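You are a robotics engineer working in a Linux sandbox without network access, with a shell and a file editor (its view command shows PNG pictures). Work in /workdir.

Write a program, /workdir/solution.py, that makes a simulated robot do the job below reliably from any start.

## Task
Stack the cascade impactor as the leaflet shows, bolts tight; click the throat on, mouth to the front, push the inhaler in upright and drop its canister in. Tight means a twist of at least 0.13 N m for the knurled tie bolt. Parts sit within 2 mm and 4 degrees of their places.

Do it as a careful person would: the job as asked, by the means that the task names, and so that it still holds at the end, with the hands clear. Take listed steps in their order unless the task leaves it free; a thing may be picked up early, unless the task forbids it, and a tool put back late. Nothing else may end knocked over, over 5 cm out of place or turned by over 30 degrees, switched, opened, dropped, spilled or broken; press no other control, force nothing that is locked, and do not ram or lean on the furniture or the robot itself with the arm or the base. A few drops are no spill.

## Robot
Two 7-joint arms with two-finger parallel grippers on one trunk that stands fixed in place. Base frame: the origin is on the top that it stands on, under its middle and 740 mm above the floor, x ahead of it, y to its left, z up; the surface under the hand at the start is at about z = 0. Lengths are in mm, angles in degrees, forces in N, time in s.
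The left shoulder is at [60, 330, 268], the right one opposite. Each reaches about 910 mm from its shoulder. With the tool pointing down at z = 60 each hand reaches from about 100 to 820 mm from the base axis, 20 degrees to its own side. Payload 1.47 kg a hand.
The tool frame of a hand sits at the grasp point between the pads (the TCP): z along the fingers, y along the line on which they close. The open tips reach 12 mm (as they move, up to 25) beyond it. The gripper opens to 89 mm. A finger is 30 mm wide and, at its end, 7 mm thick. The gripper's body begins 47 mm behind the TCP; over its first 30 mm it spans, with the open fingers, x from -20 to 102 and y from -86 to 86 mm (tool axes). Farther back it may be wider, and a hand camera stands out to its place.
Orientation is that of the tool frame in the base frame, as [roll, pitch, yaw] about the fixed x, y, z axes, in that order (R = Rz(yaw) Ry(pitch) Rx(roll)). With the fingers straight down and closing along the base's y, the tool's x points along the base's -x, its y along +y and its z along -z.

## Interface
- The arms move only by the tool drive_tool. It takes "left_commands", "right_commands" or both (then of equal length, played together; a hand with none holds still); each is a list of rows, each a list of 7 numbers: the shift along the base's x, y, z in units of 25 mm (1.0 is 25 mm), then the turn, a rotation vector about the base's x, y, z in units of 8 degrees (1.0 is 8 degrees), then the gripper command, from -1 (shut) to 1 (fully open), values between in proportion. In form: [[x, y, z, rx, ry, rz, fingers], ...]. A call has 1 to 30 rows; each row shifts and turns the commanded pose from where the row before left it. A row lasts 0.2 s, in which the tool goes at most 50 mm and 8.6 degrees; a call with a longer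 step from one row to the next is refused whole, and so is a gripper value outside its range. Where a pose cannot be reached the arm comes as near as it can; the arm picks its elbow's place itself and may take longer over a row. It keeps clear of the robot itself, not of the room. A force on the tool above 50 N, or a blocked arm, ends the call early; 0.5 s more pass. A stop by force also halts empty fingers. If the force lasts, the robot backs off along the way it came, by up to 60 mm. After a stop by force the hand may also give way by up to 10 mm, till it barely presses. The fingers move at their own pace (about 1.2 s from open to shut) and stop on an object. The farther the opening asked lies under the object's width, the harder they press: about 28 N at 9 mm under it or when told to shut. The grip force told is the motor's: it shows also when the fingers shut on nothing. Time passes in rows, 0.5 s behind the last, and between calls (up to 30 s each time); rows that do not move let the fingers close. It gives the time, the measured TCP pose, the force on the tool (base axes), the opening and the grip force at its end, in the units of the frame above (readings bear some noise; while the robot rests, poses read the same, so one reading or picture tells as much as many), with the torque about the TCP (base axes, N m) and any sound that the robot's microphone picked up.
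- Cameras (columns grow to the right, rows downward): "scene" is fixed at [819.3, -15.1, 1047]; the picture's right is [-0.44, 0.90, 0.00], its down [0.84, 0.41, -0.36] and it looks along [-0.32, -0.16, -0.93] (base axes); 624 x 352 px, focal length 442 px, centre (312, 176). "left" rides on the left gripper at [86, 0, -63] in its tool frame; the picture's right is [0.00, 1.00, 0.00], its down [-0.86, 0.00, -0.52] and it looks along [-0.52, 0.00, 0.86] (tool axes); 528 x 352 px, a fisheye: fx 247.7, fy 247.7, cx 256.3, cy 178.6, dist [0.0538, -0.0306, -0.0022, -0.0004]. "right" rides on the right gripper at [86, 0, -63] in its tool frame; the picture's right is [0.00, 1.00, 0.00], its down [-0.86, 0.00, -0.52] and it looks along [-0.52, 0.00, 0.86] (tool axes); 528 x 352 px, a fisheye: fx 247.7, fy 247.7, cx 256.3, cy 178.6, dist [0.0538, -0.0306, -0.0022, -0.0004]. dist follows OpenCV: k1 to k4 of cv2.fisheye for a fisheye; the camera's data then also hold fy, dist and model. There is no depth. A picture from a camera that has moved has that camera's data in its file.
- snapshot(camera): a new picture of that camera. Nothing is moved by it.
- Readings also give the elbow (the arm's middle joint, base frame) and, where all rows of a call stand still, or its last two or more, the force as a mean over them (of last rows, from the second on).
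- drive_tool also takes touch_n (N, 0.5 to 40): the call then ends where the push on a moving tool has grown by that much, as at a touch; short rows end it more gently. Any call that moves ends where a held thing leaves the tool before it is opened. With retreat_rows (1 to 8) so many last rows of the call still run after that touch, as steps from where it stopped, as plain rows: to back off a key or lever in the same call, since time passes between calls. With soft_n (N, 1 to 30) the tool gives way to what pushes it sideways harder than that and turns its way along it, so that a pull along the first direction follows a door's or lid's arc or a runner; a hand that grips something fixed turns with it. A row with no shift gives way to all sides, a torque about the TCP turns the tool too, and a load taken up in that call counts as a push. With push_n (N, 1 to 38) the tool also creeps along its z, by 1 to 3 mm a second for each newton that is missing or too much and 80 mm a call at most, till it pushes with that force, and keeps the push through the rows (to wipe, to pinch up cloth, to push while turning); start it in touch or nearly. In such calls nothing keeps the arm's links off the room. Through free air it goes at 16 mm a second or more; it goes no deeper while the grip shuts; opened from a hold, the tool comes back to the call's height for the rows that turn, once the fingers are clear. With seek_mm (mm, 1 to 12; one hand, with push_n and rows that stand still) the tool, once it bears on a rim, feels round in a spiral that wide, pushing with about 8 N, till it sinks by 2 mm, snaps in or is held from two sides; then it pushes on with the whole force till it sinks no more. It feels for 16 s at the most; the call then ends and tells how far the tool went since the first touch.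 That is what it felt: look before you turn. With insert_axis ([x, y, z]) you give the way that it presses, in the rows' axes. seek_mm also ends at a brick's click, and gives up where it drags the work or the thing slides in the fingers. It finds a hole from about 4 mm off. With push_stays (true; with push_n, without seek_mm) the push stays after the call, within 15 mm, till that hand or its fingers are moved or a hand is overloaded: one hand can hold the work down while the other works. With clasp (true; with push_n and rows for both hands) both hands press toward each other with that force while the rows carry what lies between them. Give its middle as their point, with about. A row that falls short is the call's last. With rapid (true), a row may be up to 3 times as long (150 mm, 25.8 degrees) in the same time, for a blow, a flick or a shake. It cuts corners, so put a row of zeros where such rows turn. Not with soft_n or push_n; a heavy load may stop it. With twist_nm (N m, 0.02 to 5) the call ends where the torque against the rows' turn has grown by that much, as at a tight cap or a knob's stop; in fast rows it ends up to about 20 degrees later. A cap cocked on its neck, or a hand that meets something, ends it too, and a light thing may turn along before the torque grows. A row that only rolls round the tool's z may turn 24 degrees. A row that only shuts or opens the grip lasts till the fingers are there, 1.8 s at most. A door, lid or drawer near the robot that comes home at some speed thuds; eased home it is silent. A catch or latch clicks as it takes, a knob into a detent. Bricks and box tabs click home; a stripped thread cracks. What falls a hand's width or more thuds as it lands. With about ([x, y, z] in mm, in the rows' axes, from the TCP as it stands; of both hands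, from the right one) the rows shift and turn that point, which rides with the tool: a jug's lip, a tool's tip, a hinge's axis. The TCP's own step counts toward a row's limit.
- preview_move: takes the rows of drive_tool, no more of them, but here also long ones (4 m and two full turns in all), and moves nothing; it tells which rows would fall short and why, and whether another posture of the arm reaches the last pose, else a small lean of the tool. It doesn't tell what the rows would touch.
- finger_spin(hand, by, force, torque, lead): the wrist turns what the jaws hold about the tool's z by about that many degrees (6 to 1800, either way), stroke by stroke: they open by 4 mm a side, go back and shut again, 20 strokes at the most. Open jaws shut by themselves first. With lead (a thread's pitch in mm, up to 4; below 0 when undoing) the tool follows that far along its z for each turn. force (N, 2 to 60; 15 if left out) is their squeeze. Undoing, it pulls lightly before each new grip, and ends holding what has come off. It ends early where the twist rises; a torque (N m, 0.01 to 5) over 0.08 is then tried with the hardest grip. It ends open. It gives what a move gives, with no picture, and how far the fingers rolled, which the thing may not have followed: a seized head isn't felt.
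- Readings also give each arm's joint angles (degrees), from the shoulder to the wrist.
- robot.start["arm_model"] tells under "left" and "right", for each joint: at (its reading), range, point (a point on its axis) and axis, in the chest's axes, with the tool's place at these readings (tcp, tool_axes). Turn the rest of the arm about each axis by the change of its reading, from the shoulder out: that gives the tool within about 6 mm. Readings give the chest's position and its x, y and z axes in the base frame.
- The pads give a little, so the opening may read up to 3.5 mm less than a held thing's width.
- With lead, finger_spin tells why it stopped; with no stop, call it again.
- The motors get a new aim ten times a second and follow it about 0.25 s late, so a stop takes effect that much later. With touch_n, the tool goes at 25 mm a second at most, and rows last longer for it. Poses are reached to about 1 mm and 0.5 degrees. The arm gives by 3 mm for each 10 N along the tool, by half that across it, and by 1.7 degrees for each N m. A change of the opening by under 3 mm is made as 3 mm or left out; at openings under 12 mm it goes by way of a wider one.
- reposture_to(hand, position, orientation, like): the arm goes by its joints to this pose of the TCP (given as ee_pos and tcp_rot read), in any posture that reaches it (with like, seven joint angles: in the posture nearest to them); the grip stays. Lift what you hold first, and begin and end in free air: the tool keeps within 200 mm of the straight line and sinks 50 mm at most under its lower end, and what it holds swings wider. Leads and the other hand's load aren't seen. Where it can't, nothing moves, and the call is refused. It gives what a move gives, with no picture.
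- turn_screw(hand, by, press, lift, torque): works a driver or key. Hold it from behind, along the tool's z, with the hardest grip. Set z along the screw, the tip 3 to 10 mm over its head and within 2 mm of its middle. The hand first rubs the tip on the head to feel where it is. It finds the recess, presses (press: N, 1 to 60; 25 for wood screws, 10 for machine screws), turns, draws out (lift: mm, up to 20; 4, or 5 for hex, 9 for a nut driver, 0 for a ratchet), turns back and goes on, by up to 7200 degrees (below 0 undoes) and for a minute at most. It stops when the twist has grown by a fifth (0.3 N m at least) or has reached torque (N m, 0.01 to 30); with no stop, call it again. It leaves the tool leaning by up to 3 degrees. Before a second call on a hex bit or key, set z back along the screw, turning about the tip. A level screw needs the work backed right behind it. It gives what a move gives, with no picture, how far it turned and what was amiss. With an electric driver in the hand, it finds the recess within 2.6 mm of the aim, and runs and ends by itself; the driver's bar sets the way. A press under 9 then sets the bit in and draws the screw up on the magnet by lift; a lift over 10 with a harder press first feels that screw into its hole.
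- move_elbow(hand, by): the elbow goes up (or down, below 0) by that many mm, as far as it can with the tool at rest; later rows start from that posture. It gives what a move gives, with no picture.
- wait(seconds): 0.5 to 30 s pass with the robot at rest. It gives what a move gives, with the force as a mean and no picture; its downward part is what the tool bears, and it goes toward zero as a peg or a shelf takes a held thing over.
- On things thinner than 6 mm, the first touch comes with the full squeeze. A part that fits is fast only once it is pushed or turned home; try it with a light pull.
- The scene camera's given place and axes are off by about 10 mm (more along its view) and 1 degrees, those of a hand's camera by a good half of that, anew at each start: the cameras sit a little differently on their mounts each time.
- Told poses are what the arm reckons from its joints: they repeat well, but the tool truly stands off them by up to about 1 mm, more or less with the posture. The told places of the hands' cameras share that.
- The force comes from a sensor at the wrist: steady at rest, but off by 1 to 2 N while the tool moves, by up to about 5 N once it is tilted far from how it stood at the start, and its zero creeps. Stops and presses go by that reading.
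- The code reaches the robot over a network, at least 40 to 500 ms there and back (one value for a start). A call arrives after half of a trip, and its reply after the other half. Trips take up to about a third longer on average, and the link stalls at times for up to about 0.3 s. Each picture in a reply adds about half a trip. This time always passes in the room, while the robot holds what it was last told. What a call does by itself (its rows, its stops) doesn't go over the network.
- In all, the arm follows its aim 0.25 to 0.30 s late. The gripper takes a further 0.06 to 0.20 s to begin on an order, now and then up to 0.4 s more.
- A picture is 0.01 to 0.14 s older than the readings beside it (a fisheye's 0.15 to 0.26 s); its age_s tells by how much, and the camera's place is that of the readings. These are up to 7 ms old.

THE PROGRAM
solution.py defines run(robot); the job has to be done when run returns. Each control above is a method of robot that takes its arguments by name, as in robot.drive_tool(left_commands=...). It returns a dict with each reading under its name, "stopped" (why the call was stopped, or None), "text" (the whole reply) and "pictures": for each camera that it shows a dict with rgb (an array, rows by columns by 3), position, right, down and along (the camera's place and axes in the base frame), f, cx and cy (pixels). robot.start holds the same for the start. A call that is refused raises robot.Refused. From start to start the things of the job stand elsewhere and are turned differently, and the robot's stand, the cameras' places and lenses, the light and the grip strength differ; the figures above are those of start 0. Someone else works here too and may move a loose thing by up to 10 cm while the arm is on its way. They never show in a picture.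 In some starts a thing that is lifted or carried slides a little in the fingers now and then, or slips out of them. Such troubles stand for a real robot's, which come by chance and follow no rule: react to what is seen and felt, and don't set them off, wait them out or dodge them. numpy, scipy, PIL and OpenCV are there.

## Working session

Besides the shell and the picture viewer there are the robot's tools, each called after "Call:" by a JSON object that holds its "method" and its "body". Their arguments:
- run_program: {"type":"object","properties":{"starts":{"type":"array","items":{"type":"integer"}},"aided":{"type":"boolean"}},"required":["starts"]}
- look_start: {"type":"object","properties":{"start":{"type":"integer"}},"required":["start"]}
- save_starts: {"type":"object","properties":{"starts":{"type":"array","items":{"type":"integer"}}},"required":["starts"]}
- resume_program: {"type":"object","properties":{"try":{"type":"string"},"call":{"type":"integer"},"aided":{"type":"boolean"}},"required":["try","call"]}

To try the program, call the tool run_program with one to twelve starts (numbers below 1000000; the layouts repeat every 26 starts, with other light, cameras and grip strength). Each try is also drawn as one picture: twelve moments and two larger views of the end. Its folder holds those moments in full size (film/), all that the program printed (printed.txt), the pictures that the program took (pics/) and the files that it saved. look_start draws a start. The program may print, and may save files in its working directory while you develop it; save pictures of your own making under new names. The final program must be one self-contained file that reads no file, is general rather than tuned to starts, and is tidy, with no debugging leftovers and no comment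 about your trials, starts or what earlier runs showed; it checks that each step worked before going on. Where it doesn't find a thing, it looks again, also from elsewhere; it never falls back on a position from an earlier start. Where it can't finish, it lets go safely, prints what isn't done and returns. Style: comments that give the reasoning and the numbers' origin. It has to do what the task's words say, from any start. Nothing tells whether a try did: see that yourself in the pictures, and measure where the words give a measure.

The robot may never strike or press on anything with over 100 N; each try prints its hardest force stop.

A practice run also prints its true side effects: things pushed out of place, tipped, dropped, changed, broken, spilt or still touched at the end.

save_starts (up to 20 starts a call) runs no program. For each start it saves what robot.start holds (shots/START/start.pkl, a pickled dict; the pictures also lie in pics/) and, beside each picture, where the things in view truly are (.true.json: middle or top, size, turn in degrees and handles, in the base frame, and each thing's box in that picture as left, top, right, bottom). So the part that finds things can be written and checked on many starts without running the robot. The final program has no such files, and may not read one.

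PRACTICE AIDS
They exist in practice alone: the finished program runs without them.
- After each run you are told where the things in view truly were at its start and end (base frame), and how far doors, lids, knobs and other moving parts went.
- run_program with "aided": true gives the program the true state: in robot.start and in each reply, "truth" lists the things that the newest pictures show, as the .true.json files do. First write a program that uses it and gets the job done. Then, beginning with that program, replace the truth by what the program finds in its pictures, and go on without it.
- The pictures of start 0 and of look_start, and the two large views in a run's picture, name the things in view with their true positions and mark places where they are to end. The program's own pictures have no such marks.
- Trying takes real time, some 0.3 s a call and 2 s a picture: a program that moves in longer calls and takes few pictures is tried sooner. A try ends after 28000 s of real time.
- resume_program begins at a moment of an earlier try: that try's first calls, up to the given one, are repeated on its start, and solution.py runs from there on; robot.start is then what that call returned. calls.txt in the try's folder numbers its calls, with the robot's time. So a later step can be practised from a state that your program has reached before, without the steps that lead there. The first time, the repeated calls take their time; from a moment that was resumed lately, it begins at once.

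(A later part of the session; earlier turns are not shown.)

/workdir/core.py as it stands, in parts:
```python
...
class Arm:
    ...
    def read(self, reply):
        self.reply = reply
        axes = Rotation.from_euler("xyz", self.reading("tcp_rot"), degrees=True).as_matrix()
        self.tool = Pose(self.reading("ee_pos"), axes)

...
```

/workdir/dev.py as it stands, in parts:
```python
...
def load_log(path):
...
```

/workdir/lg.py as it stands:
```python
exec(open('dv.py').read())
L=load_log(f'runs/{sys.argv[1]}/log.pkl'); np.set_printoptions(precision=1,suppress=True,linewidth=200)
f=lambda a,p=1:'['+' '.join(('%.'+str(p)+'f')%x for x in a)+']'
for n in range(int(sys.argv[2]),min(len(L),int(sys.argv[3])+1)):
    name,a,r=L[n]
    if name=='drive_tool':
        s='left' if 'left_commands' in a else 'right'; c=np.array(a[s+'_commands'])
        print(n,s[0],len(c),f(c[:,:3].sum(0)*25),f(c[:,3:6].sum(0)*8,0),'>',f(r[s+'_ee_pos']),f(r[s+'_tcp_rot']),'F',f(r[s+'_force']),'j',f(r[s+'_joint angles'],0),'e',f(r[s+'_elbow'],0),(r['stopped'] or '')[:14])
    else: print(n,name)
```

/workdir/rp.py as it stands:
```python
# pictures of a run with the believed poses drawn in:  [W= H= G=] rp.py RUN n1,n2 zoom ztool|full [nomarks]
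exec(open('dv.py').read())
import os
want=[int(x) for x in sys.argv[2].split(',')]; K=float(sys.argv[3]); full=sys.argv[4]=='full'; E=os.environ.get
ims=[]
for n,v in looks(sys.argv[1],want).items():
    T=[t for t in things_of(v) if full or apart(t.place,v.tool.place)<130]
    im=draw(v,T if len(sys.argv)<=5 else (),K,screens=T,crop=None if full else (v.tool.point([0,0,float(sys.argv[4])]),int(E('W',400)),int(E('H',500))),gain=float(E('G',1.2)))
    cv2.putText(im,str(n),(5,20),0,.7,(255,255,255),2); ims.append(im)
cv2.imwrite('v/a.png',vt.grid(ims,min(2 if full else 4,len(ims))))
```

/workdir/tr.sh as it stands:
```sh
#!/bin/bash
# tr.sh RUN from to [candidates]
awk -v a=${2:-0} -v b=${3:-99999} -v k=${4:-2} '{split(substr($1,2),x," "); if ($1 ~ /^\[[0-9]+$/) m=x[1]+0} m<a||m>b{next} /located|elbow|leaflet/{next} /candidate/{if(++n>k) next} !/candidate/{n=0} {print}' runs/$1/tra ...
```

Call:
{"method": "run_program", "body": {"starts": [136,141,105,111]}}

```text
start 136: the program ran to its end; ended at 1269 s after 721 calls; force stops 0; side effects: none; picture: runs/039_start136/film.png
truly, at the start (base frame, mm): impactor base middle [361.0, -99.0, 26.0], turned 138.0 degrees; black filter cassette middle [242.0, 154.0, 14.0], turned 135.0 degrees; purple impactor stage middle [550.0, -414.0, 19.0], turned 132.0 degrees; collection cup middle [290.0, 106.0, 14.0], turned 135.0 degrees; blue impactor stage middle [615.0, -356.0, 19.0], turned 132.0 degrees; collection cup middle [338.0, 58.0, 14.0], turned 135.0 degrees; green impactor stage middle [492.0, -350.0, 19.0], turned 132.0 degrees; collection cup middle [564.0, -171.0, 14.0], turned 132.0 degrees; yellow impactor stage middle [499.0, -228.0, 19.0], turned 132.0 degrees; collection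 cup middle [621.0, -234.0, 14.0], turned 132.0 degrees; orange impactor stage middle [435.0, -287.0, 19.0], turned 132.0 degrees; collection cup middle [678.0, -297.0, 14.0], turned 132.0 degrees; red impactor stage middle [557.0, -292.0, 19.0], turned 132.0 degrees; inlet cone middle [190.0, -39.0, 26.0], turned 135.0 degrees; test inhaler middle [274.0, 13.0, 36.0], turned 135.0 degrees; test canister middle [209.0, 84.0, 36.0], turned 135.0 degrees
truly, at the end (base frame, mm): impactor base middle [361.0, -98.0, 26.0], turned 137.0 degrees; purple impactor stage middle [369.0, -90.0, 31.0], turned 135.0 degrees; blue impactor stage middle [368.0, -90.0, 49.0], turned 120.0 degrees; green impactor stage middle [368.0, -90.0, 67.0], turned 165.0 degrees; yellow impactor stage middle [368.0, -90.0, 85.0], turned 150.0 degrees; orange impactor stage middle [369.0, -90.0, 103.0], turned 166.0 degrees; red impactor stage middle [369.0, -91.0, 121.0], turned 167.0 degrees; inlet cone middle [369.0, -90.0, 145.0], turned 138.0 degrees; test inhaler middle [274.0, 13.0, 36.0], turned 135.0 degrees; test canister middle [209.0, 84.0, 36.0], turned 135.0 degrees; knurled tie bolt middle [337.0, -61.0, 103.0], turned 130.0 degrees; knurled tie bolt middle [400.0, -119.0, 103.0], turned -158.0 degrees; throat middle [117.0, 25.0, 36.0], turned 136.0 degrees; inlet board middle [202.0, 60.0, 33.0], turned 135.0 degrees
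The bolts bear 0.26 and 0.23 N m.
Stopped: the throat does not go home.
Not done: click the throat on
calls 721 real 1555 cpu 53

start 141: the program ran to its end; ended at 1250 s after 673 calls; force stops 0; side effects: none; picture: runs/039_start141/film.png
truly, at the start (base frame, mm): impactor base middle [380.0, -105.0, 26.0], turned 149.0 degrees; black filter cassette middle [244.0, 155.0, 14.0], turned 134.0 degrees; purple impactor stage middle [552.0, -425.0, 19.0], turned 139.0 degrees; collection cup middle [292.0, 106.0, 14.0], turned 134.0 degrees; blue impactor stage middle [609.0, -360.0, 19.0], turned 139.0 degrees; collection cup middle [339.0, 57.0, 14.0], turned 134.0 degrees; green impactor stage middle [487.0, -368.0, 19.0], turned 139.0 degrees; collection cup middle [538.0, -181.0, 14.0], turned 139.0 degrees; yellow impactor stage middle [479.0, -246.0, 19.0], turned 139.0 degrees; collection cup middle [601.0, -237.0, 14.0], turned 139.0 degrees; orange impactor stage middle [422.0, -312.0, 19.0], turned 139.0 degrees; collection cup middle [665.0, -293.0, 14.0], turned 139.0 degrees; red impactor stage middle [544.0, -303.0, 19.0], turned 139.0 degrees; inlet cone middle [189.0, -37.0, 26.0], turned 134.0 degrees; test inhaler middle [275.0, 13.0, 36.0], turned 134.0 degrees; test canister middle [210.0, 86.0, 36.0], turned 134.0 degrees
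truly, at the end (base frame, mm): impactor base middle [380.0, -105.0, 26.0], turned 148.0 degrees; purple impactor stage middle [386.0, -96.0, 31.0], turned 151.0 degrees; blue impactor stage middle [386.0, -96.0, 49.0], turned 137.0 degrees; green impactor stage middle [387.0, -96.0, 67.0], turned 167.0 degrees; yellow impactor stage middle [387.0, -96.0, 85.0], turned 153.0 degrees; orange impactor stage middle [386.0, -96.0, 103.0], turned 168.0 degrees; red impactor stage middle [387.0, -95.0, 121.0], turned 168.0 degrees; inlet cone middle [386.0, -96.0, 145.0], turned 148.0 degrees; test inhaler middle [409.0, -58.0, 199.0], turned 149.0 degrees; test canister middle [414.0, -50.0, 214.0], turned -107.0 degrees; knurled tie bolt middle [349.0, -73.0, 103.0], turned -161.0 degrees; knurled tie bolt middle [422.0, -119.0, 103.0], turned -86.0 degrees; throat middle [392.0, -87.0, 176.0], turned 149.0 degrees; impactor leaflet middle [333.0, -492.0, 133.0], turned 126.0 degrees; stage board middle [542.0, -305.0, 4.0], turned 139.0 degrees
The bolts bear 0.23 and 0.26 N m.
The impactor is assembled.
calls 673 real 1417 cpu 47

start 105: the program ran to its end; ended at 1761 s after 907 calls; force stops 0; side effects: none; picture: runs/039_start105/film.png
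truly, at the start (base frame, mm): impactor base middle [527.0, -91.0, 26.0], turned 103.0 degrees; black filter cassette middle [629.0, 181.0, 14.0], turned 85.0 degrees; purple impactor stage middle [432.0, -423.0, 19.0], turned 91.0 degrees; collection cup middle [623.0, 113.0, 14.0], turned 85.0 degrees; blue impactor stage middle [519.0, -421.0, 19.0], turned 91.0 degrees; collection cup middle [617.0, 45.0, 14.0], turned 85.0 degrees; green impactor stage middle [431.0, -337.0, 19.0], turned 91.0 degrees; collection cup middle [603.0, -248.0, 14.0], turned 91.0 degrees; yellow impactor stage middle [516.0, -249.0, 19.0], turned 91.0 degrees; collection cup middle [605.0, -333.0, 14.0], turned 91.0 degrees; orange impactor stage middle [429.0, -251.0, 19.0], turned 91.0 degrees; collection cup middle [606.0, -418.0, 14.0], turned 91.0 degrees; red impactor stage middle [518.0, -335.0, 19.0], turned 91.0 degrees; inlet cone middle [448.0, 96.0, 26.0], turned 85.0 degrees; test inhaler middle [542.0, 65.0, 36.0], turned 85.0 degrees; test canister middle [554.0, 161.0, 36.0], turned 85.0 degrees
truly, at the end (base frame, mm): impactor base middle [527.0, -91.0, 26.0], turned 102.0 degrees; purple impactor stage middle [538.0, -88.0, 31.0], turned 179.0 degrees; blue impactor stage middle [537.0, -88.0, 49.0], turned 177.0 degrees; green impactor stage middle [537.0, -88.0, 67.0], turned 118.0 degrees; yellow impactor stage middle [537.0, -87.0, 85.0], turned 103.0 degrees; orange impactor stage middle [537.0, -88.0, 103.0], turned 103.0 degrees; red impactor stage middle [538.0, -88.0, 121.0], turned 118.0 degrees; inlet cone middle [538.0, -88.0, 145.0], turned 103.0 degrees; test inhaler middle [581.0, -78.0, 198.0], turned 104.0 degrees; test canister middle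 [590.0, -76.0, 213.0], turned 111.0 degrees; knurled tie bolt middle [529.0, -46.0, 103.0], turned -106.0 degrees; knurled tie bolt middle [547.0, -130.0, 103.0], turned -66.0 degrees; throat middle [548.0, -86.0, 175.0], turned 103.0 degrees; impactor leaflet middle [256.0, -290.0, 133.0], turned 87.0 degrees; stage board middle [515.0, -335.0, 4.0], turned 91.0 degrees; inlet board middle [531.0, 151.0, 33.0], turned 85.0 degrees
The cup has slipped out of the fingers.
The bolts bear 0.23 and 0.19 N m.
The impactor is assembled.
calls 907 real 2100 cpu 71

start 111: the program ran to its end; ended at 1352 s after 793 calls; force stops 0; side effects: none; picture: runs/039_start111/film.png
truly, at the start (base frame, mm): impactor base middle [493.0, -105.0, 26.0], turned 102.0 degrees; black filter cassette middle [628.0, 191.0, 14.0], turned 93.0 degrees; purple impactor stage middle [427.0, -427.0, 19.0], turned 85.0 degrees; collection cup middle [632.0, 123.0, 14.0], turned 93.0 degrees; blue impactor stage middle [513.0, -435.0, 19.0], turned 85.0 degrees; collection cup middle [635.0, 56.0, 14.0], turned 93.0 degrees; green impactor stage middle [434.0, -342.0, 19.0], turned 85.0 degrees; collection cup middle [615.0, -272.0, 14.0], turned 85.0 degrees; yellow impactor stage middle [528.0, -264.0, 19.0], turned 85.0 degrees; collection cup middle [607.0, -357.0, 14.0], turned 85.0 degrees; orange impactor stage middle [442.0, -256.0, 19.0], turned 85.0 degrees; collection cup middle [600.0, -442.0, 14.0], turned 85.0 degrees; red impactor stage middle [521.0, -349.0, 19.0], turned 85.0 degrees; inlet cone middle [461.0, 82.0, 26.0], turned 93.0 degrees; test inhaler middle [558.0, 65.0, 36.0], turned 93.0 degrees; test canister middle [557.0, 162.0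, 36.0], turned 93.0 degrees
truly, at the end (base frame, mm): impactor base middle [493.0, -105.0, 26.0], turned 101.0 degrees; purple impactor stage middle [504.0, -103.0, 31.0], turned 172.0 degrees; blue impactor stage middle [504.0, -104.0, 49.0], turned 171.0 degrees; green impactor stage middle [504.0, -104.0, 67.0], turned 111.0 degrees; yellow impactor stage middle [503.0, -104.0, 85.0], turned 96.0 degrees; orange impactor stage middle [503.0, -104.0, 103.0], turned 96.0 degrees; red impactor stage middle [503.0, -104.0, 121.0], turned 112.0 degrees; inlet cone middle [503.0, -103.0, 145.0], turned 101.0 degrees; test inhaler middle [548.0, -95.0, 198.0], turned 100.0 degrees; test canister middle [556.0, -93.0, 213.0], turned 135.0 degrees; knurled tie bolt middle [496.0, -61.0, 103.0], turned -6.0 degrees; knurled tie bolt middle [512.0, -145.0, 103.0], turned -8.0 degrees; throat middle [513.0, -101.0, 176.0], turned 101.0 degrees; impactor leaflet middle [238.0, -369.0, 133.0], turned 88.0 degrees; stage board middle [518.0, -349.0, 4.0], turned 85.0 degrees; inlet board middle [535.0, 148.0, 33.0], turned 93.0 degrees
The cup has slipped out of the fingers.
The cup has slipped out of the fingers.
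The bolts bear 0.27 and 0.24 N m.
The impactor is assembled.
calls 793 real 1577 cpu 95
```

```bash
cd /workdir; n=$(grep "STEP click" runs/039_start136/trace.txt | sed 's/\[\([0-9]*\).*/\1/'); ./tr.sh 039_start136 $n 999 2 | cut -c1-170 | head -70; python3 lg.py 039_start136 $((n+8)) $((n+26)) | cut -c1-200; n=$(grep "STEP click" runs/039_start141/trace.txt | sed 's/\[\([0-9]*\).*/\1/'); ./tr.sh 039_start141 $n $((n+26)) 2 | cut -c1-170
```

```text
[615 1087] STEP click the throat on
[615 1087] plan throat right toll 3 take 18 goal 1 total 19 lean -12 -12 roll -36 11 30 [369.23 -92.26 147.3 ] tilt 0 0
[617 1091]    see throat [ 0.68 -0.62  0.  ] 0.07 0.78
[619 1093]    see throat [-0.11 -0.19  0.  ] 0.27 0.78
[623 1099]    gripped 31.60 27.80 [-0.02 -0.15 -0.5 ]
[624 1099]    see throat [0.35 0.05 0.  ] 0.00 0.66
[627 1106]    see throat [-0.47 -0.28 -0.  ] 0.00 0.74
[627 1106]    stack [368.04 -90.97] 47.53 0.69
[627 1106]    see cone [1.47 1.18 0.  ] 0.10 0.78
[631 1113]    stop stopped in row 11 (right hand): touch None 31.60
[631 1113]    felt [ 0.55 -0.57  9.34] [-0.6  0.   0.6]
[632 1116]    settled [-0.17 -0.81  1.54] tool [0.9  0.18 7.78] [ 0.  -0.   0.1] [-0.8 -0.8  4.5]
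[633 1118]    pushed 10 0.12 [-0.3 -1.   9. ]
[634 1120]    pushed 18 -0.73 [-0.9 -0.7 16.6]
[635 1122]    pushed 23 -0.95 [-1.2 -0.2 21.6]
[636 1125]    pushed 28 -1.26 [-1.4 -1.2 26.5]
[638 1126]    see throat [-0.18  0.16  0.  ] 0.00 0.57
[638 1126]    stack [368.59 -90.8 ] 47.93 0.77
[638 1126]    see cone [-0.44 -0.11  0.  ] -0.05 0.78
[640 1128]    see throat [ 0.01  0.01 -0.  ] 0.00 0.57
[640 1128]    stack [368.71 -90.78] 47.66 0.82
[640 1128]    see cone [-0.15  0.09  0.  ] 0.10 0.83
[643 1135]    stop stopped in row 16 (right hand): touch None 31.60
[643 1135]    felt [-0.01 -0.35  0.71] [-0.2  0.3  1.2]
[644 1138]    settled [ 0.19 -0.44  0.61] tool [0.22 0.08 0.06] [0. 0. 0.] [-0.8 -0.5  5.5]
[645 1140]    pushed 10 -0.29 [-0.6  0.5  8.5]
[646 1142]    pushed 18 -1.34 [-1.  -0.4 17. ]
[647 1145]    pushed 23 -1.57 [-1.9 -0.7 23.9]
[648 1147]    pushed 28 -1.89 [-1.3  0.3 26.7]
[650 1149]    see throat [ 0.26  0.2  -0.  ] 0.00 0.39
[650 1149]    SLID [ 2.48  0.42 -4.12] 0.80
[650 1149]    stack [368.76 -90.19] 47.42 0.76
[650 1149]    see cone [-0.26 -0.3   0.  ] -0.05 0.86
[653 1152]    see throat [0.01 0.95 0.  ] 0.00 0.75
[653 1152]    stack [368.44 -90.88] 47.80 0.77
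[653 1152]    see cone [0.48 0.21 0.  ] -0.30 0.88
[655 1156]    stop stopped in row 10 (right hand): touch None 31.60
[655 1156]    felt [1.02 0.05 9.49] [-0.2  0.6 -0.1]
[656 1159]    settled [ 1.   -0.23  2.59] tool [1.36 0.27 6.77] [0. 0. 0.] [-0.7  0.8  4.5]
[657 1161]    pushed 10 1.87 [-1.3  1.2  9.1]
[658 1164]    pushed 18 0.46 [-1.   2.2 16.1]
[659 1166]    pushed 23 0.35 [-1.4  0.7 21.6]
[660 1168]    pushed 28 0.04 [-1.9 -0.4 26.9]
[662 1170]    see throat [-1.02  0.4   0.  ] 0.00 0.61
[662 1170]    stack [368.8  -90.51] 47.61 0.79
[662 1170]    see cone [-0.31  0.07  0.  ] -0.26 0.79
[665 1172]    see throat [0.   0.01 0.  ] 0.00 0.56
[665 1172]    stack [368.44 -90.97] 48.12 0.72
[665 1172]    see cone [0.48 0.01 0.  ] 0.07 0.81
[668 1177]    stop stopped in row 7 (right hand): touch None 31.60
[668 1177]    felt [ 0.87  0.69 13.62] [0.5 1.6 0.5]
[669 1180]    settled [2.37 0.93 6.32] tool [ 3.02 -0.29  6.83] [-0.14 -0.01  0.02] [ 0.5  1.2 -0.2]
[671 1182]    see throat [ 0.73 -0.98 -0.  ] 0.00 0.56
[671 1182]    stack [368.38 -90.6 ] 47.78 0.72
[671 1182]    see cone [ 0.12 -0.05  0.  ] 0.66 0.77
[673 1183]    see throat [0.01 0.   0.  ] 0.00 0.59
[673 1183]    stack [368.39 -91.04] 47.78 0.73
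[673 1183]    see cone [0.02 0.02 0.  ] -0.06 0.79
[677 1190]    stop stopped in row 11 (right hand): touch None 31.60
[677 1190]    felt [0.19 0.04 8.1 ] [-0.1  0.4  0. ]
[678 1193]    settled [0.08 0.18 0.5 ] tool [ 1.41 -0.25  7.47] [ 0.01 -0.14  0.02] [0.6 0.2 3.1]
[679 1195]    pushed 10 -0.54 [-0.1  0.3  8.7]
[680 1197]    pushed 18 -1.39 [-0.8 -0.6 17.3]
[681 1200]    pushed 23 -1.71 [-0.8  0.  22.1]
[682 1202]    pushed 28 -1.93 [-1.   0.4 27.1]
[684 1203]    see throat [-1.11 -1.   -0.  ] 0.00 0.61
[684 1203]    stack [368.07 -90.87] 47.97 0.67
[684 1203]    see cone [ 0.18 -0.19  0.  ] -0.74 0.85
[687 1206]    see throat [-0.05  2.11  0.01] 0.00 0.48
[687 1206]    SLID [-1.58 -1.59  2.75] 0.82
623 r 1 [0.0 0.0 0.0] [0 0 0] > [113.9 21.5 60.0] [179.9 11.9 45.2] F [-0.4 0.1 0.8] j [37 4 41 143 5 44 29] e [89 -265 557] 
624 snapshot
625 r 3 [0.0 0.0 33.2] [0 0 0] > [113.4 21.2 93.2] [179.9 11.9 45.2] F [-0.4 0.2 -0.3] j [37 -2 42 142 10 50 26] e [63 -285 562] 
626 r 24 [258.6 -110.0 131.8] [0 -0 3] > [372.9 -88.6 225.1] [179.6 11.9 48.5] F [-0.6 0.3 -0.3] j [19 -5 20 121 -1 75 -10] e [78 -305 564] 
627 snapshot
628 r 1 [-0.2 2.3 -5.9] [0 0 0] > [372.7 -86.2 219.7] [-180.0 12.3 48.6] F [-0.5 0.2 -0.2] j [19 -4 20 121 -1 75 -10] e [82 -304 564] 
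629 r 1 [-0.8 0.3 -0.7] [0 -1 0] > [371.3 -86.6 218.2] [-180.0 11.6 49.1] F [-0.3 0.2 -0.2] j [19 -5 20 122 -1 74 -10] e [78 -305 564] 
630 r 1 [0.6 0.7 0.8] [-0 -0 -0] > [372.5 -85.3 219.1] [179.6 11.9 48.6] F [-0.4 0.3 -0.2] j [19 -4 20 121 -1 74 -10] e [81 -304 564] 
631 r 16 [0.0 0.0 -23.1] [0 0 0] > [372.7 -85.7 208.3] [179.6 11.9 48.5] F [-0.6 0.0 0.6] j [19 -4 20 122 -1 73 -9] e [84 -303 564] stopped in row
632 r 12 [0.0 0.0 0.0] [0 0 0] > [372.4 -86.4 200.5] [179.6 11.9 48.6] F [-0.8 -0.8 4.5] j [19 -3 20 123 -1 71 -9] e [85 -302 563] 
633 r 8 [0.0 0.0 0.0] [0 0 0] > [373.2 -85.5 199.1] [179.5 11.7 48.5] F [-0.3 -1.0 9.0] j [19 -3 20 123 -2 71 -9] e [86 -302 563] 
634 r 8 [0.0 0.0 0.0] [0 0 0] > [374.0 -84.6 198.3] [179.4 11.1 48.5] F [-0.9 -0.7 16.6] j [19 -3 20 124 -1 70 -9] e [85 -303 563] 
635 r 8 [0.0 0.0 0.0] [0 0 0] > [374.0 -84.6 198.1] [179.4 10.8 48.5] F [-1.2 -0.2 21.6] j [19 -4 20 124 -1 70 -9] e [84 -303 564] 
636 r 8 [0.0 0.0 0.0] [0 0 0] > [374.1 -84.5 197.8] [179.3 10.6 48.5] F [-1.4 -1.2 26.5] j [19 -4 20 124 -1 69 -9] e [83 -303 564] 
637 r 5 [0.0 0.0 27.3] [0 0 0] > [373.6 -85.0 209.6] [179.4 11.7 48.5] F [-0.3 0.3 -0.4] j [19 -4 20 122 -1 73 -9] e [83 -303 564] 
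638 snapshot
639 r 1 [-0.7 -1.2 15.6] [0 1 1] > [372.9 -86.0 225.1] [-179.9 11.6 49.1] F [-0.2 0.4 -0.2] j [19 -5 20 121 -0 75 -11] e [78 -305 564] 
640 snapshot
641 r 1 [-0.1 -0.1 -5.8] [-0 0 -0] > [372.6 -85.8 219.3] [179.9 12.1 49.1] F [-0.2 1.1 -0.3] j [19 -4 20 121 -1 75 -10] e [81 -304 564] 
[604 1116] STEP click the throat on
[604 1116] plan throat right toll 3 take 34 goal 1 total 35 lean -12 -12 roll -37 22 30 [384.88 -95.01 147.3 ] tilt 0 0
[606 1121]    see throat [ 0.08 -0.38  0.  ] -0.76 0.94
[608 1122]    see throat [ 0.19 -0.08  0.  ] 0.13 0.96
[612 1129]    gripped 31.70 27.60 [0.58 0.47 0.3 ]
[613 1129]    see throat [-0.93  0.13  0.  ] 0.00 0.95
[616 1137]    see throat [ 0.05  0.4  -0.  ] 0.00 0.87
[616 1137]    stack [384.91 -96.77] 57.61 0.95
[616 1137]    see cone [ 2.12 -2.22  0.  ] 0.65 0.89
[620 1144]    stop stopped in row 10 (right hand): touch None 31.70
[620 1144]    felt [0.12 0.12 9.02] [-0.5 -1.5  0. ]
[621 1147]    settled [-0.26 -0.14  0.91] tool [1.24 0.23 8.02] [ 0.03 -0.14 -0.08] [-0.4 -2.3  4.2]
[622 1150]    pushed 10 0.58 [ 0.  -1.7  9. ]
[623 1152]    stop None snap 31.90
[623 1152]    pushed 18 -0.93 [-1.6 -2.4 16.2]
[626 1156]    stack [385.15 -96.12] 57.63 0.91
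[626 1156]    see cone [-0.56 -0.12  0.  ] -0.14 0.85
[626 1156]    see throat [ 0.01 -0.48  0.  ] 1.37 0.93
[626 1156]    seated [ 0.01 -0.48 -0.  ]
[626 1156] STEP push the inhaler in
[626 1156] plan inhaler left toll 3 take 14 goal 1 total 17 lean 12 12 roll -84 -74 28.30 [412.43 -51.68 170.7 ] tilt 0 0
[629 1166]    see inhaler [-0.08 -0.09  0.  ] 0.44 0.93
```

```bash
cd /workdir; W=400 H=460 G=1.3 python3 rp.py 039_start136 624,627,638,640 2.2 25; cp v/a.png v/b.png; W=400 H=460 G=1.3 python3 rp.py 039_start141 613,616,626 2.2 25; python3 -c "
import cv2,numpy as np
a=cv2.imread('v/b.png');b=cv2.imread('v/a.png');b=np.pad(b,((0,0),(0,a.shape[1]-b.shape[1]),(0,0)));cv2.imwrite('v/a.png',np.vstack([a,b]))"; python3 lg.py 039_start141 619 626 | cut -c1-200; python3 - <<'EOF'
exec(open('dv.py').read())
for run,ns in (('039_start136',range(631,638)),('039_start141',range(620,626))):
    L=load_log(f'runs/{run}/log.pkl')
    for n in ns: print(n,L[n][2]['right_force'],L[n][2]['right_ft_torque'],[l for l in L[n][2]['text'].split('\n')[15:] if not l.startswith(('chest','right joints','right_elb'))])
EOF
```

```text
619 r 1 [0.5 -0.4 0.3] [0 0 -0] > [389.8 -88.5 220.4] [-179.6 12.1 58.5] F [-0.4 -1.2 -0.6] j [19 -2 19 119 -3 75 -19] e [92 -301 563] 
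620 r 16 [0.0 0.0 -23.2] [0 0 0] > [390.2 -88.7 209.2] [-179.6 12.2 58.6] F [-0.5 -1.5 0.0] j [19 -1 19 120 -4 73 -19] e [95 -300 562] stopped in row
621 r 12 [0.0 0.0 0.0] [0 0 0] > [390.1 -89.2 201.1] [-179.7 12.1 58.5] F [-0.4 -2.3 4.2] j [19 -1 19 121 -4 72 -19] e [96 -299 562] 
622 r 8 [0.0 0.0 0.0] [0 0 0] > [390.1 -89.1 200.8] [-179.8 11.9 58.5] F [0.0 -1.7 9.0] j [19 -1 19 121 -4 71 -19] e [95 -300 562] 
623 r 8 [0.0 0.0 0.0] [0 0 0] > [390.0 -89.8 199.4] [-179.8 10.8 58.5] F [-1.6 -2.4 16.2] j [19 -2 19 122 -3 70 -20] e [92 -301 563] 
624 r 1 [0.0 0.0 0.0] [0 0 0] > [390.0 -89.9 199.4] [-179.7 10.7 58.5] F [0.0 -1.3 0.4] j [19 -2 19 123 -3 70 -20] e [91 -301 563] 
625 r 4 [0.0 0.0 49.0] [0 0 0] > [387.5 -91.6 238.8] [-179.5 11.5 58.6] F [-0.3 -1.1 0.0] j [19 -4 18 118 -2 77 -20] e [82 -305 564] 
626 snapshot
631 [-0.6, 0.0, 0.6] [-0.06, -0.03, 0.05] ['right_joint angles: [19.0, -3.5, 19.9, 122.3, -1.3, 72.7, -9.3]', "stopped in row 11 (right hand): the force on the tool changed by as much as was asked; the commanded pose now lies on the row's line, as far along as the tool got"]
632 [-0.8, -0.8, 4.5] [-0.02, 0.02, 0.05] ['right_opening: 31.6', 'right_grip_force: 27.6', 'right_joint angles: [19.0, -3.2, 19.9, 123.4, -1.4, 71.3, -9.3]']
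633 [-0.3, -1.0, 9.0] [-0.04, 0.02, 0.04] ['right_opening: 31.6', 'right_grip_force: 27.7', 'right_joint angles: [19.0, -3.1, 19.9, 123.4, -1.5, 70.9, -9.1]']
634 [-0.9, -0.7, 16.6] [0.04, -0.01, 0.06] ['right_opening: 32.0', 'right_grip_force: 27.9', 'right_joint angles: [19.0, -3.3, 19.9, 123.9, -1.4, 70.1, -9.2]']
635 [-1.2, -0.2, 21.6] [0.06, -0.03, 0.06] ['right_opening: 32.0', 'right_grip_force: 27.9', 'right_joint angles: [19.0, -3.6, 19.9, 124.2, -1.3, 69.7, -9.3]']
636 [-1.4, -1.2, 26.5] [0.06, -0.08, 0.05] ['right_opening: 32.0', 'right_grip_force: 27.7', 'right_joint angles: [19.0, -3.7, 19.9, 124.5, -1.3, 69.4, -9.2]']
637 [-0.3, 0.3, -0.4] [-0.02, -0.02, 0.04] ['right_joint angles: [19.1, -3.6, 19.9, 122.2, -1.4, 72.6, -9.2]']
620 [-0.5, -1.5, 0.0] [0.17, -0.03, 0.02] ['right_joint angles: [19.2, -1.3, 18.9, 120.0, -3.6, 72.9, -19.1]', "stopped in row 10 (right hand): the force on the tool changed by as much as was asked; the commanded pose now lies on the row's line, as far along as the tool got"]
621 [-0.4, -2.3, 4.2] [0.12, -0.04, 0.03] ['right_opening: 31.7', 'right_grip_force: 28.3', 'right_joint angles: [19.2, -1.0, 18.9, 121.0, -3.8, 71.5, -18.9]']
622 [0.0, -1.7, 9.0] [0.1, 0.0, 0.02] ['right_opening: 31.7', 'right_grip_force: 28.3', 'right_joint angles: [19.2, -1.2, 18.9, 121.3, -3.8, 71.2, -18.9]']
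623 [-1.6, -2.4, 16.2] [0.21, -0.07, 0.03] ['right_opening: 31.9', 'right_grip_force: 27.3', 'right_joint angles: [19.0, -2.0, 18.7, 122.5, -3.1, 69.7, -19.5]', 'heard: snap']
624 [0.0, -1.3, 0.4] [0.19, 0.0, 0.01] ['right_opening: 42.0', 'right_grip_force: 0.0', 'right_joint angles: [19.0, -2.1, 18.7, 122.6, -3.1, 69.6, -19.5]']
625 [-0.3, -1.1, 0.0] [0.16, -0.04, 0.01] ['right_joint angles: [19.0, -4.1, 18.5, 117.9, -2.4, 76.9, -20.4]']
```

View /workdir/v/a.png

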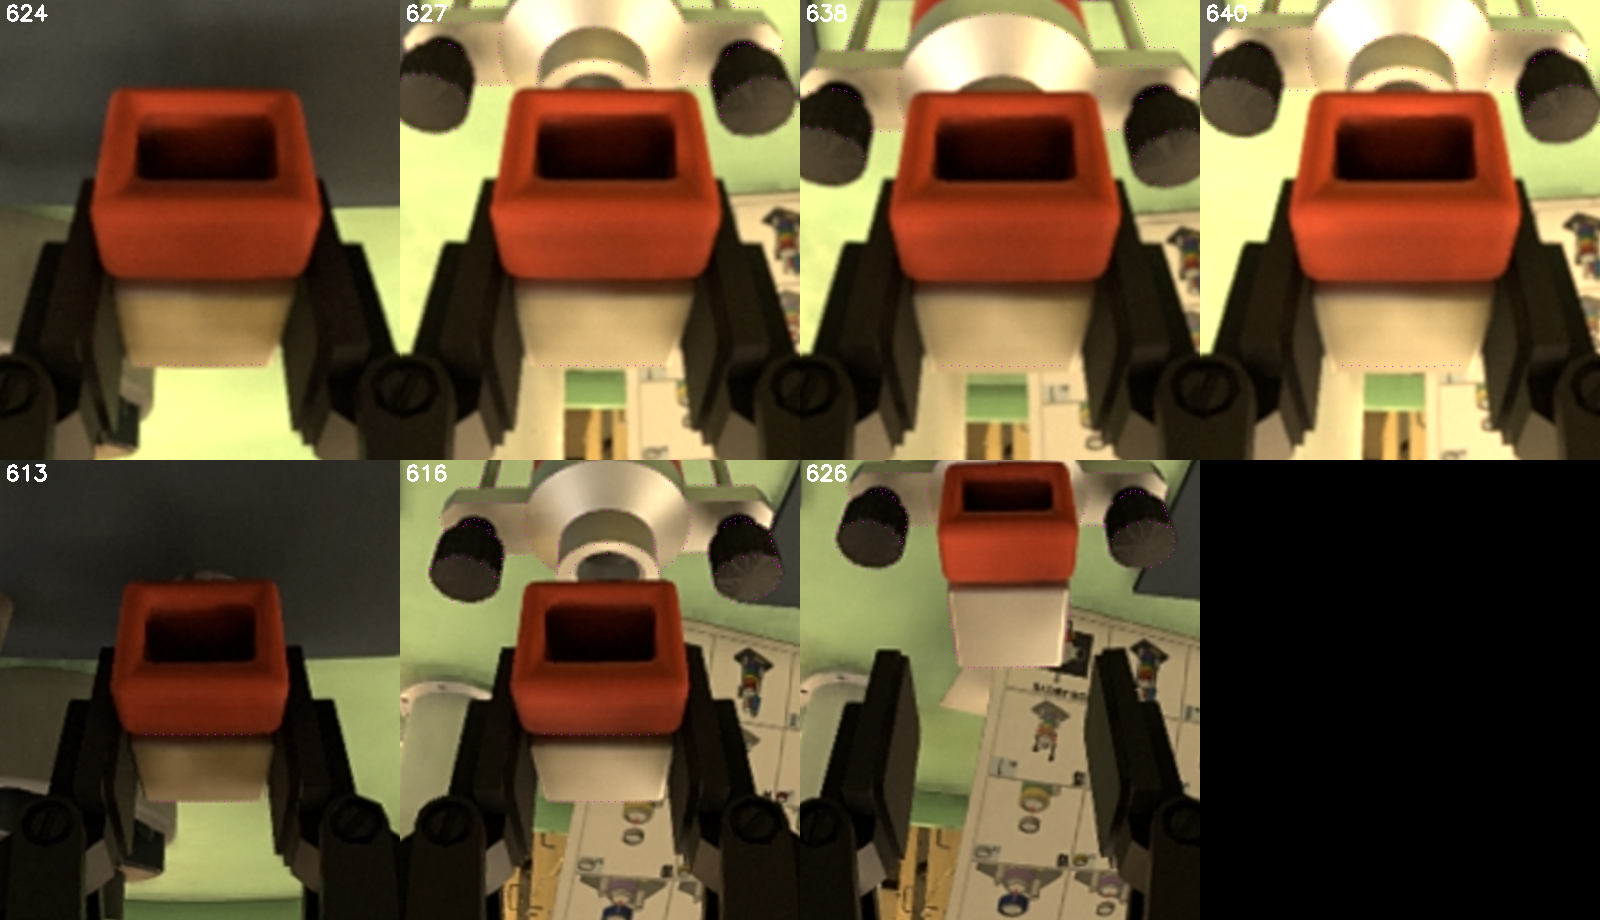

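```bash
cd /workdir; python3 lg.py 039_start136 647 720 | grep -v snapshot | awk '/27\.|28\.|2[0-9]\.[0-9]\] \[0 0 0\]/ || 1' | cut -c1-125 | sed -n '1,3p;12,14p;19,21p;28,31p;52,70p'; grep -h "pushed" runs/0{29,3}*/trace.txt | awk '{print $3,$4,$5}' | tr '\n' ';' | cut -c1-900; grep -h -B1 "snap" runs/0{29,3}*/trace.txt | grep -c snap
```

```text
647 r 8 [0.0 0.0 0.0] [0 0 0] > [374.2 -84.9 197.5] [179.7 10.6 48.9] F [-1.9 -0.7 23.9] j [19 -4 20 124 -1 70 -10] e [83 -30
648 r 8 [0.0 0.0 0.0] [0 0 0] > [374.2 -84.9 197.2] [179.7 10.3 48.9] F [-1.3 0.3 26.7] j [19 -4 20 125 -1 69 -10] e [82 -304
649 r 5 [0.0 0.0 27.9] [0 0 0] > [372.6 -87.0 209.7] [179.9 11.5 48.9] F [-0.2 0.5 -0.6] j [19 -4 20 123 -1 72 -10] e [81 -30
660 r 8 [0.0 0.0 0.0] [0 0 0] > [374.3 -85.0 196.8] [179.8 10.3 48.9] F [-1.9 -0.4 26.9] j [19 -4 20 125 -1 69 -10] e [82 -30
661 r 5 [0.0 0.0 26.0] [0 0 0] > [372.7 -85.3 207.2] [-179.9 11.7 49.0] F [0.0 0.5 -0.4] j [19 -4 20 122 -1 72 -10] e [84 -30
663 r 1 [-1.7 -4.2 13.1] [-0 0 -1] > [371.5 -90.1 220.5] [-179.9 11.7 48.5] F [0.2 0.7 -0.3] j [19 -5 19 122 -0 74 -10] e [76
669 r 12 [0.0 0.0 0.0] [0 0 0] > [371.8 -87.2 200.5] [-179.9 11.7 49.0] F [0.5 1.2 -0.2] j [19 -4 20 124 -1 71 -10] e [84 -30
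670 r 4 [0.0 0.0 19.7] [0 0 0] > [372.4 -87.5 221.1] [-179.9 11.7 49.0] F [0.0 0.5 -0.3] j [19 -5 20 121 -0 74 -11] e [78 -30
672 r 1 [0.4 1.2 3.5] [-0 0 0] > [372.6 -85.6 223.9] [179.8 12.1 48.9] F [-0.2 0.5 -0.1] j [19 -4 20 120 -1 75 -10] e [80 -30
680 r 8 [0.0 0.0 0.0] [0 0 0] > [373.8 -85.0 196.6] [179.6 11.1 48.9] F [-0.8 -0.6 17.3] j [19 -3 20 124 -1 70 -10] e [85 -30
681 r 8 [0.0 0.0 0.0] [0 0 0] > [373.8 -84.8 196.3] [179.6 10.8 48.9] F [-0.8 0.0 22.1] j [19 -4 20 124 -1 69 -10] e [84 -303
682 r 8 [0.0 0.0 0.0] [0 0 0] > [373.8 -84.8 196.1] [179.5 10.5 48.9] F [-1.0 0.4 27.1] j [19 -4 20 125 -1 69 -10] e [83 -303
683 r 5 [0.0 0.0 27.9] [0 0 0] > [372.5 -86.9 208.0] [179.8 12.0 48.9] F [0.1 0.4 -0.3] j [19 -4 20 122 -1 73 -10] e [83 -303
709 r 8 [0.0 0.0 0.0] [0 0 0] > [371.8 -86.4 196.7] [179.9 11.1 48.7] F [0.0 0.4 9.0] j [19 -4 20 124 -1 70 -10] e [83 -303 5
710 r 8 [0.0 0.0 0.0] [0 0 0] > [373.1 -85.1 195.2] [179.7 10.7 48.8] F [-1.1 -0.2 18.0] j [19 -4 20 125 -1 69 -10] e [83 -30
711 r 8 [0.0 0.0 0.0] [0 0 0] > [373.4 -84.8 194.8] [179.6 10.4 48.8] F [-1.0 0.7 21.2] j [19 -4 20 125 -1 69 -10] e [83 -303
712 r 8 [0.0 0.0 0.0] [0 0 0] > [373.6 -85.1 194.8] [179.5 10.2 48.8] F [-1.5 -0.6 26.7] j [19 -4 20 125 -1 68 -10] e [82 -30
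713 r 5 [0.0 0.0 26.5] [0 0 0] > [372.6 -86.3 206.1] [179.6 11.2 48.8] F [0.1 0.6 -0.2] j [19 -4 20 123 -1 72 -10] e [81 -304
714 l 1 [0.0 0.0 0.0] [0 0 0] > [431.2 429.1 330.4] [-179.9 0.4 26.5] F [0.7 -0.5 1.0] j [24 -22 -32 118 -12 81 22] e [9 384 
715 l 4 [0.0 0.0 60.0] [0 0 0] > [430.8 428.5 390.1] [-179.9 0.4 26.5] F [0.7 -0.5 0.8] j [24 -20 -31 107 -10 91 22] e [17 37
716 r 24 [-259.9 106.8 -121.2] [-0 0 -4] > [113.6 20.8 85.3] [180.0 11.7 45.2] F [-0.1 0.3 -0.1] j [37 -1 41 142 9 48 26] e [
717 r 20 [0.0 0.0 -39.0] [0 0 0] > [113.5 20.9 55.9] [179.9 11.7 45.2] F [0.0 0.5 1.1] j [37 5 41 144 4 43 30] e [91 -264 557
718 r 1 [0.0 0.0 0.0] [0 0 0] > [113.5 20.9 55.9] [179.9 11.7 45.2] F [0.0 0.5 0.8] j [37 5 41 144 4 43 30] e [91 -264 557] 
719 r 4 [0.0 0.0 53.6] [0 0 0] > [113.4 21.1 109.1] [180.0 11.6 45.2] F [0.0 0.5 0.7] j [37 -5 41 141 12 53 24] e [50 -294 56
720 r 1 [0.0 0.0 0.0] [0 0 0] > [113.4 21.4 109.4] [180.0 11.6 45.2] F [-0.1 0.5 0.8] j [37 -5 41 141 12 53 24] e [50 -294 56
pushed 10 1.13;pushed 18 -0.26;pushed 10 0.91;pushed 18 -0.30;pushed 10 1.09;pushed 18 -0.11;pushed 10 1.61;pushed 18 1.30;pushed 23 -1.10;pushed 10 2.54;pushed 18 1.35;pushed 10 1.98;pushed 18 0.78;pushed 10 1.64;pushed 18 1.35;pushed 23 0.35;pushed 10 1.46;pushed 18 1.25;pushed 23 0.06;pushed 10 0.12;pushed 18 -0.73;pushed 23 -0.95;pushed 28 -1.26;pushed 10 -0.29;pushed 18 -1.34;pushed 23 -1.57;pushed 28 -1.89;pushed 10 1.87;pushed 18 0.46;pushed 23 0.35;pushed 28 0.04;pushed 10 -0.54;pushed 18 -1.39;pushed 23 -1.71;pushed 28 -1.93;pushed 10 1.89;pushed 18 0.57;pushed 23 0.15;pushed 28 -0.15;pushed 10 1.48;pushed 18 -0.04;pushed 23 -0.45;pushed 28 -0.46;pushed 10 0.58;pushed 18 -0.93;
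9
```

```bash
cd /workdir; ls; wc -l src/*; cat build.sh
```

```text
build.sh
core.py
dev.py
dv.py
exp1.py
exp2.py
exp3.py
exp4.py
fitdev.py
harvest.py
lg.py
lib0.py
m1.py
m2.py
m3.py
m4.py
m5.py
main.py
pics
pv.py
replay.py
rp.py
runs
shots
solution.py
src
st.py
start0
t1.py
t10.py
t11.py
t12.py
t13.py
t14.py
t15.py
t16.py
t17.py
t18.py
t19.py
t2.py
t20.py
t21.py
t22.py
t23.py
t24.py
t25.py
t26.py
t27.py
t28.py
t29.py
t3.py
t30.py
t31.py
t32.py
t33.py
t34.py
t35.py
t36.py
t37.py
t38.py
t39.py
t4.py
t40.py
t41.py
t42.py
t43.py
t44.py
t45.py
t46.py
t47.py
t48.py
t49.py
t5.py
t50.py
t51.py
t52.py
t53.py
t54.py
t6.py
t7.py
t8.py
t9.py
tr.sh
v
v1.pkl
v2.pkl
v3.pkl
v5.pkl
vt.py
xb.sh
  168 src/a_geometry.py
  252 src/b_shapes.py
  153 src/c_view.py
  200 src/d_find.py
  174 src/e_arm.py
  173 src/f_parts.py
  267 src/g_bench.py
  318 src/h_handling.py
  272 src/i_job.py
 1977 total
#!/bin/bash
# build.sh [RUN N]: core.py (with dev lines), solution.py (dev harness, resuming at the step that begins at call N); build.sh final: the clean program
cd /workdir; cat src/[a-y]_*.py > core.py
if [ "$1" = final ]; then grep -v '#DEV' core.py > solution.py; else cat core.py dev.py > solution.py; [ -n "$1" ] && sed -i "s|^RESUME = None|RESUME = ('/workdir/runs/$1', $2)|" solution.py; fi; true
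```

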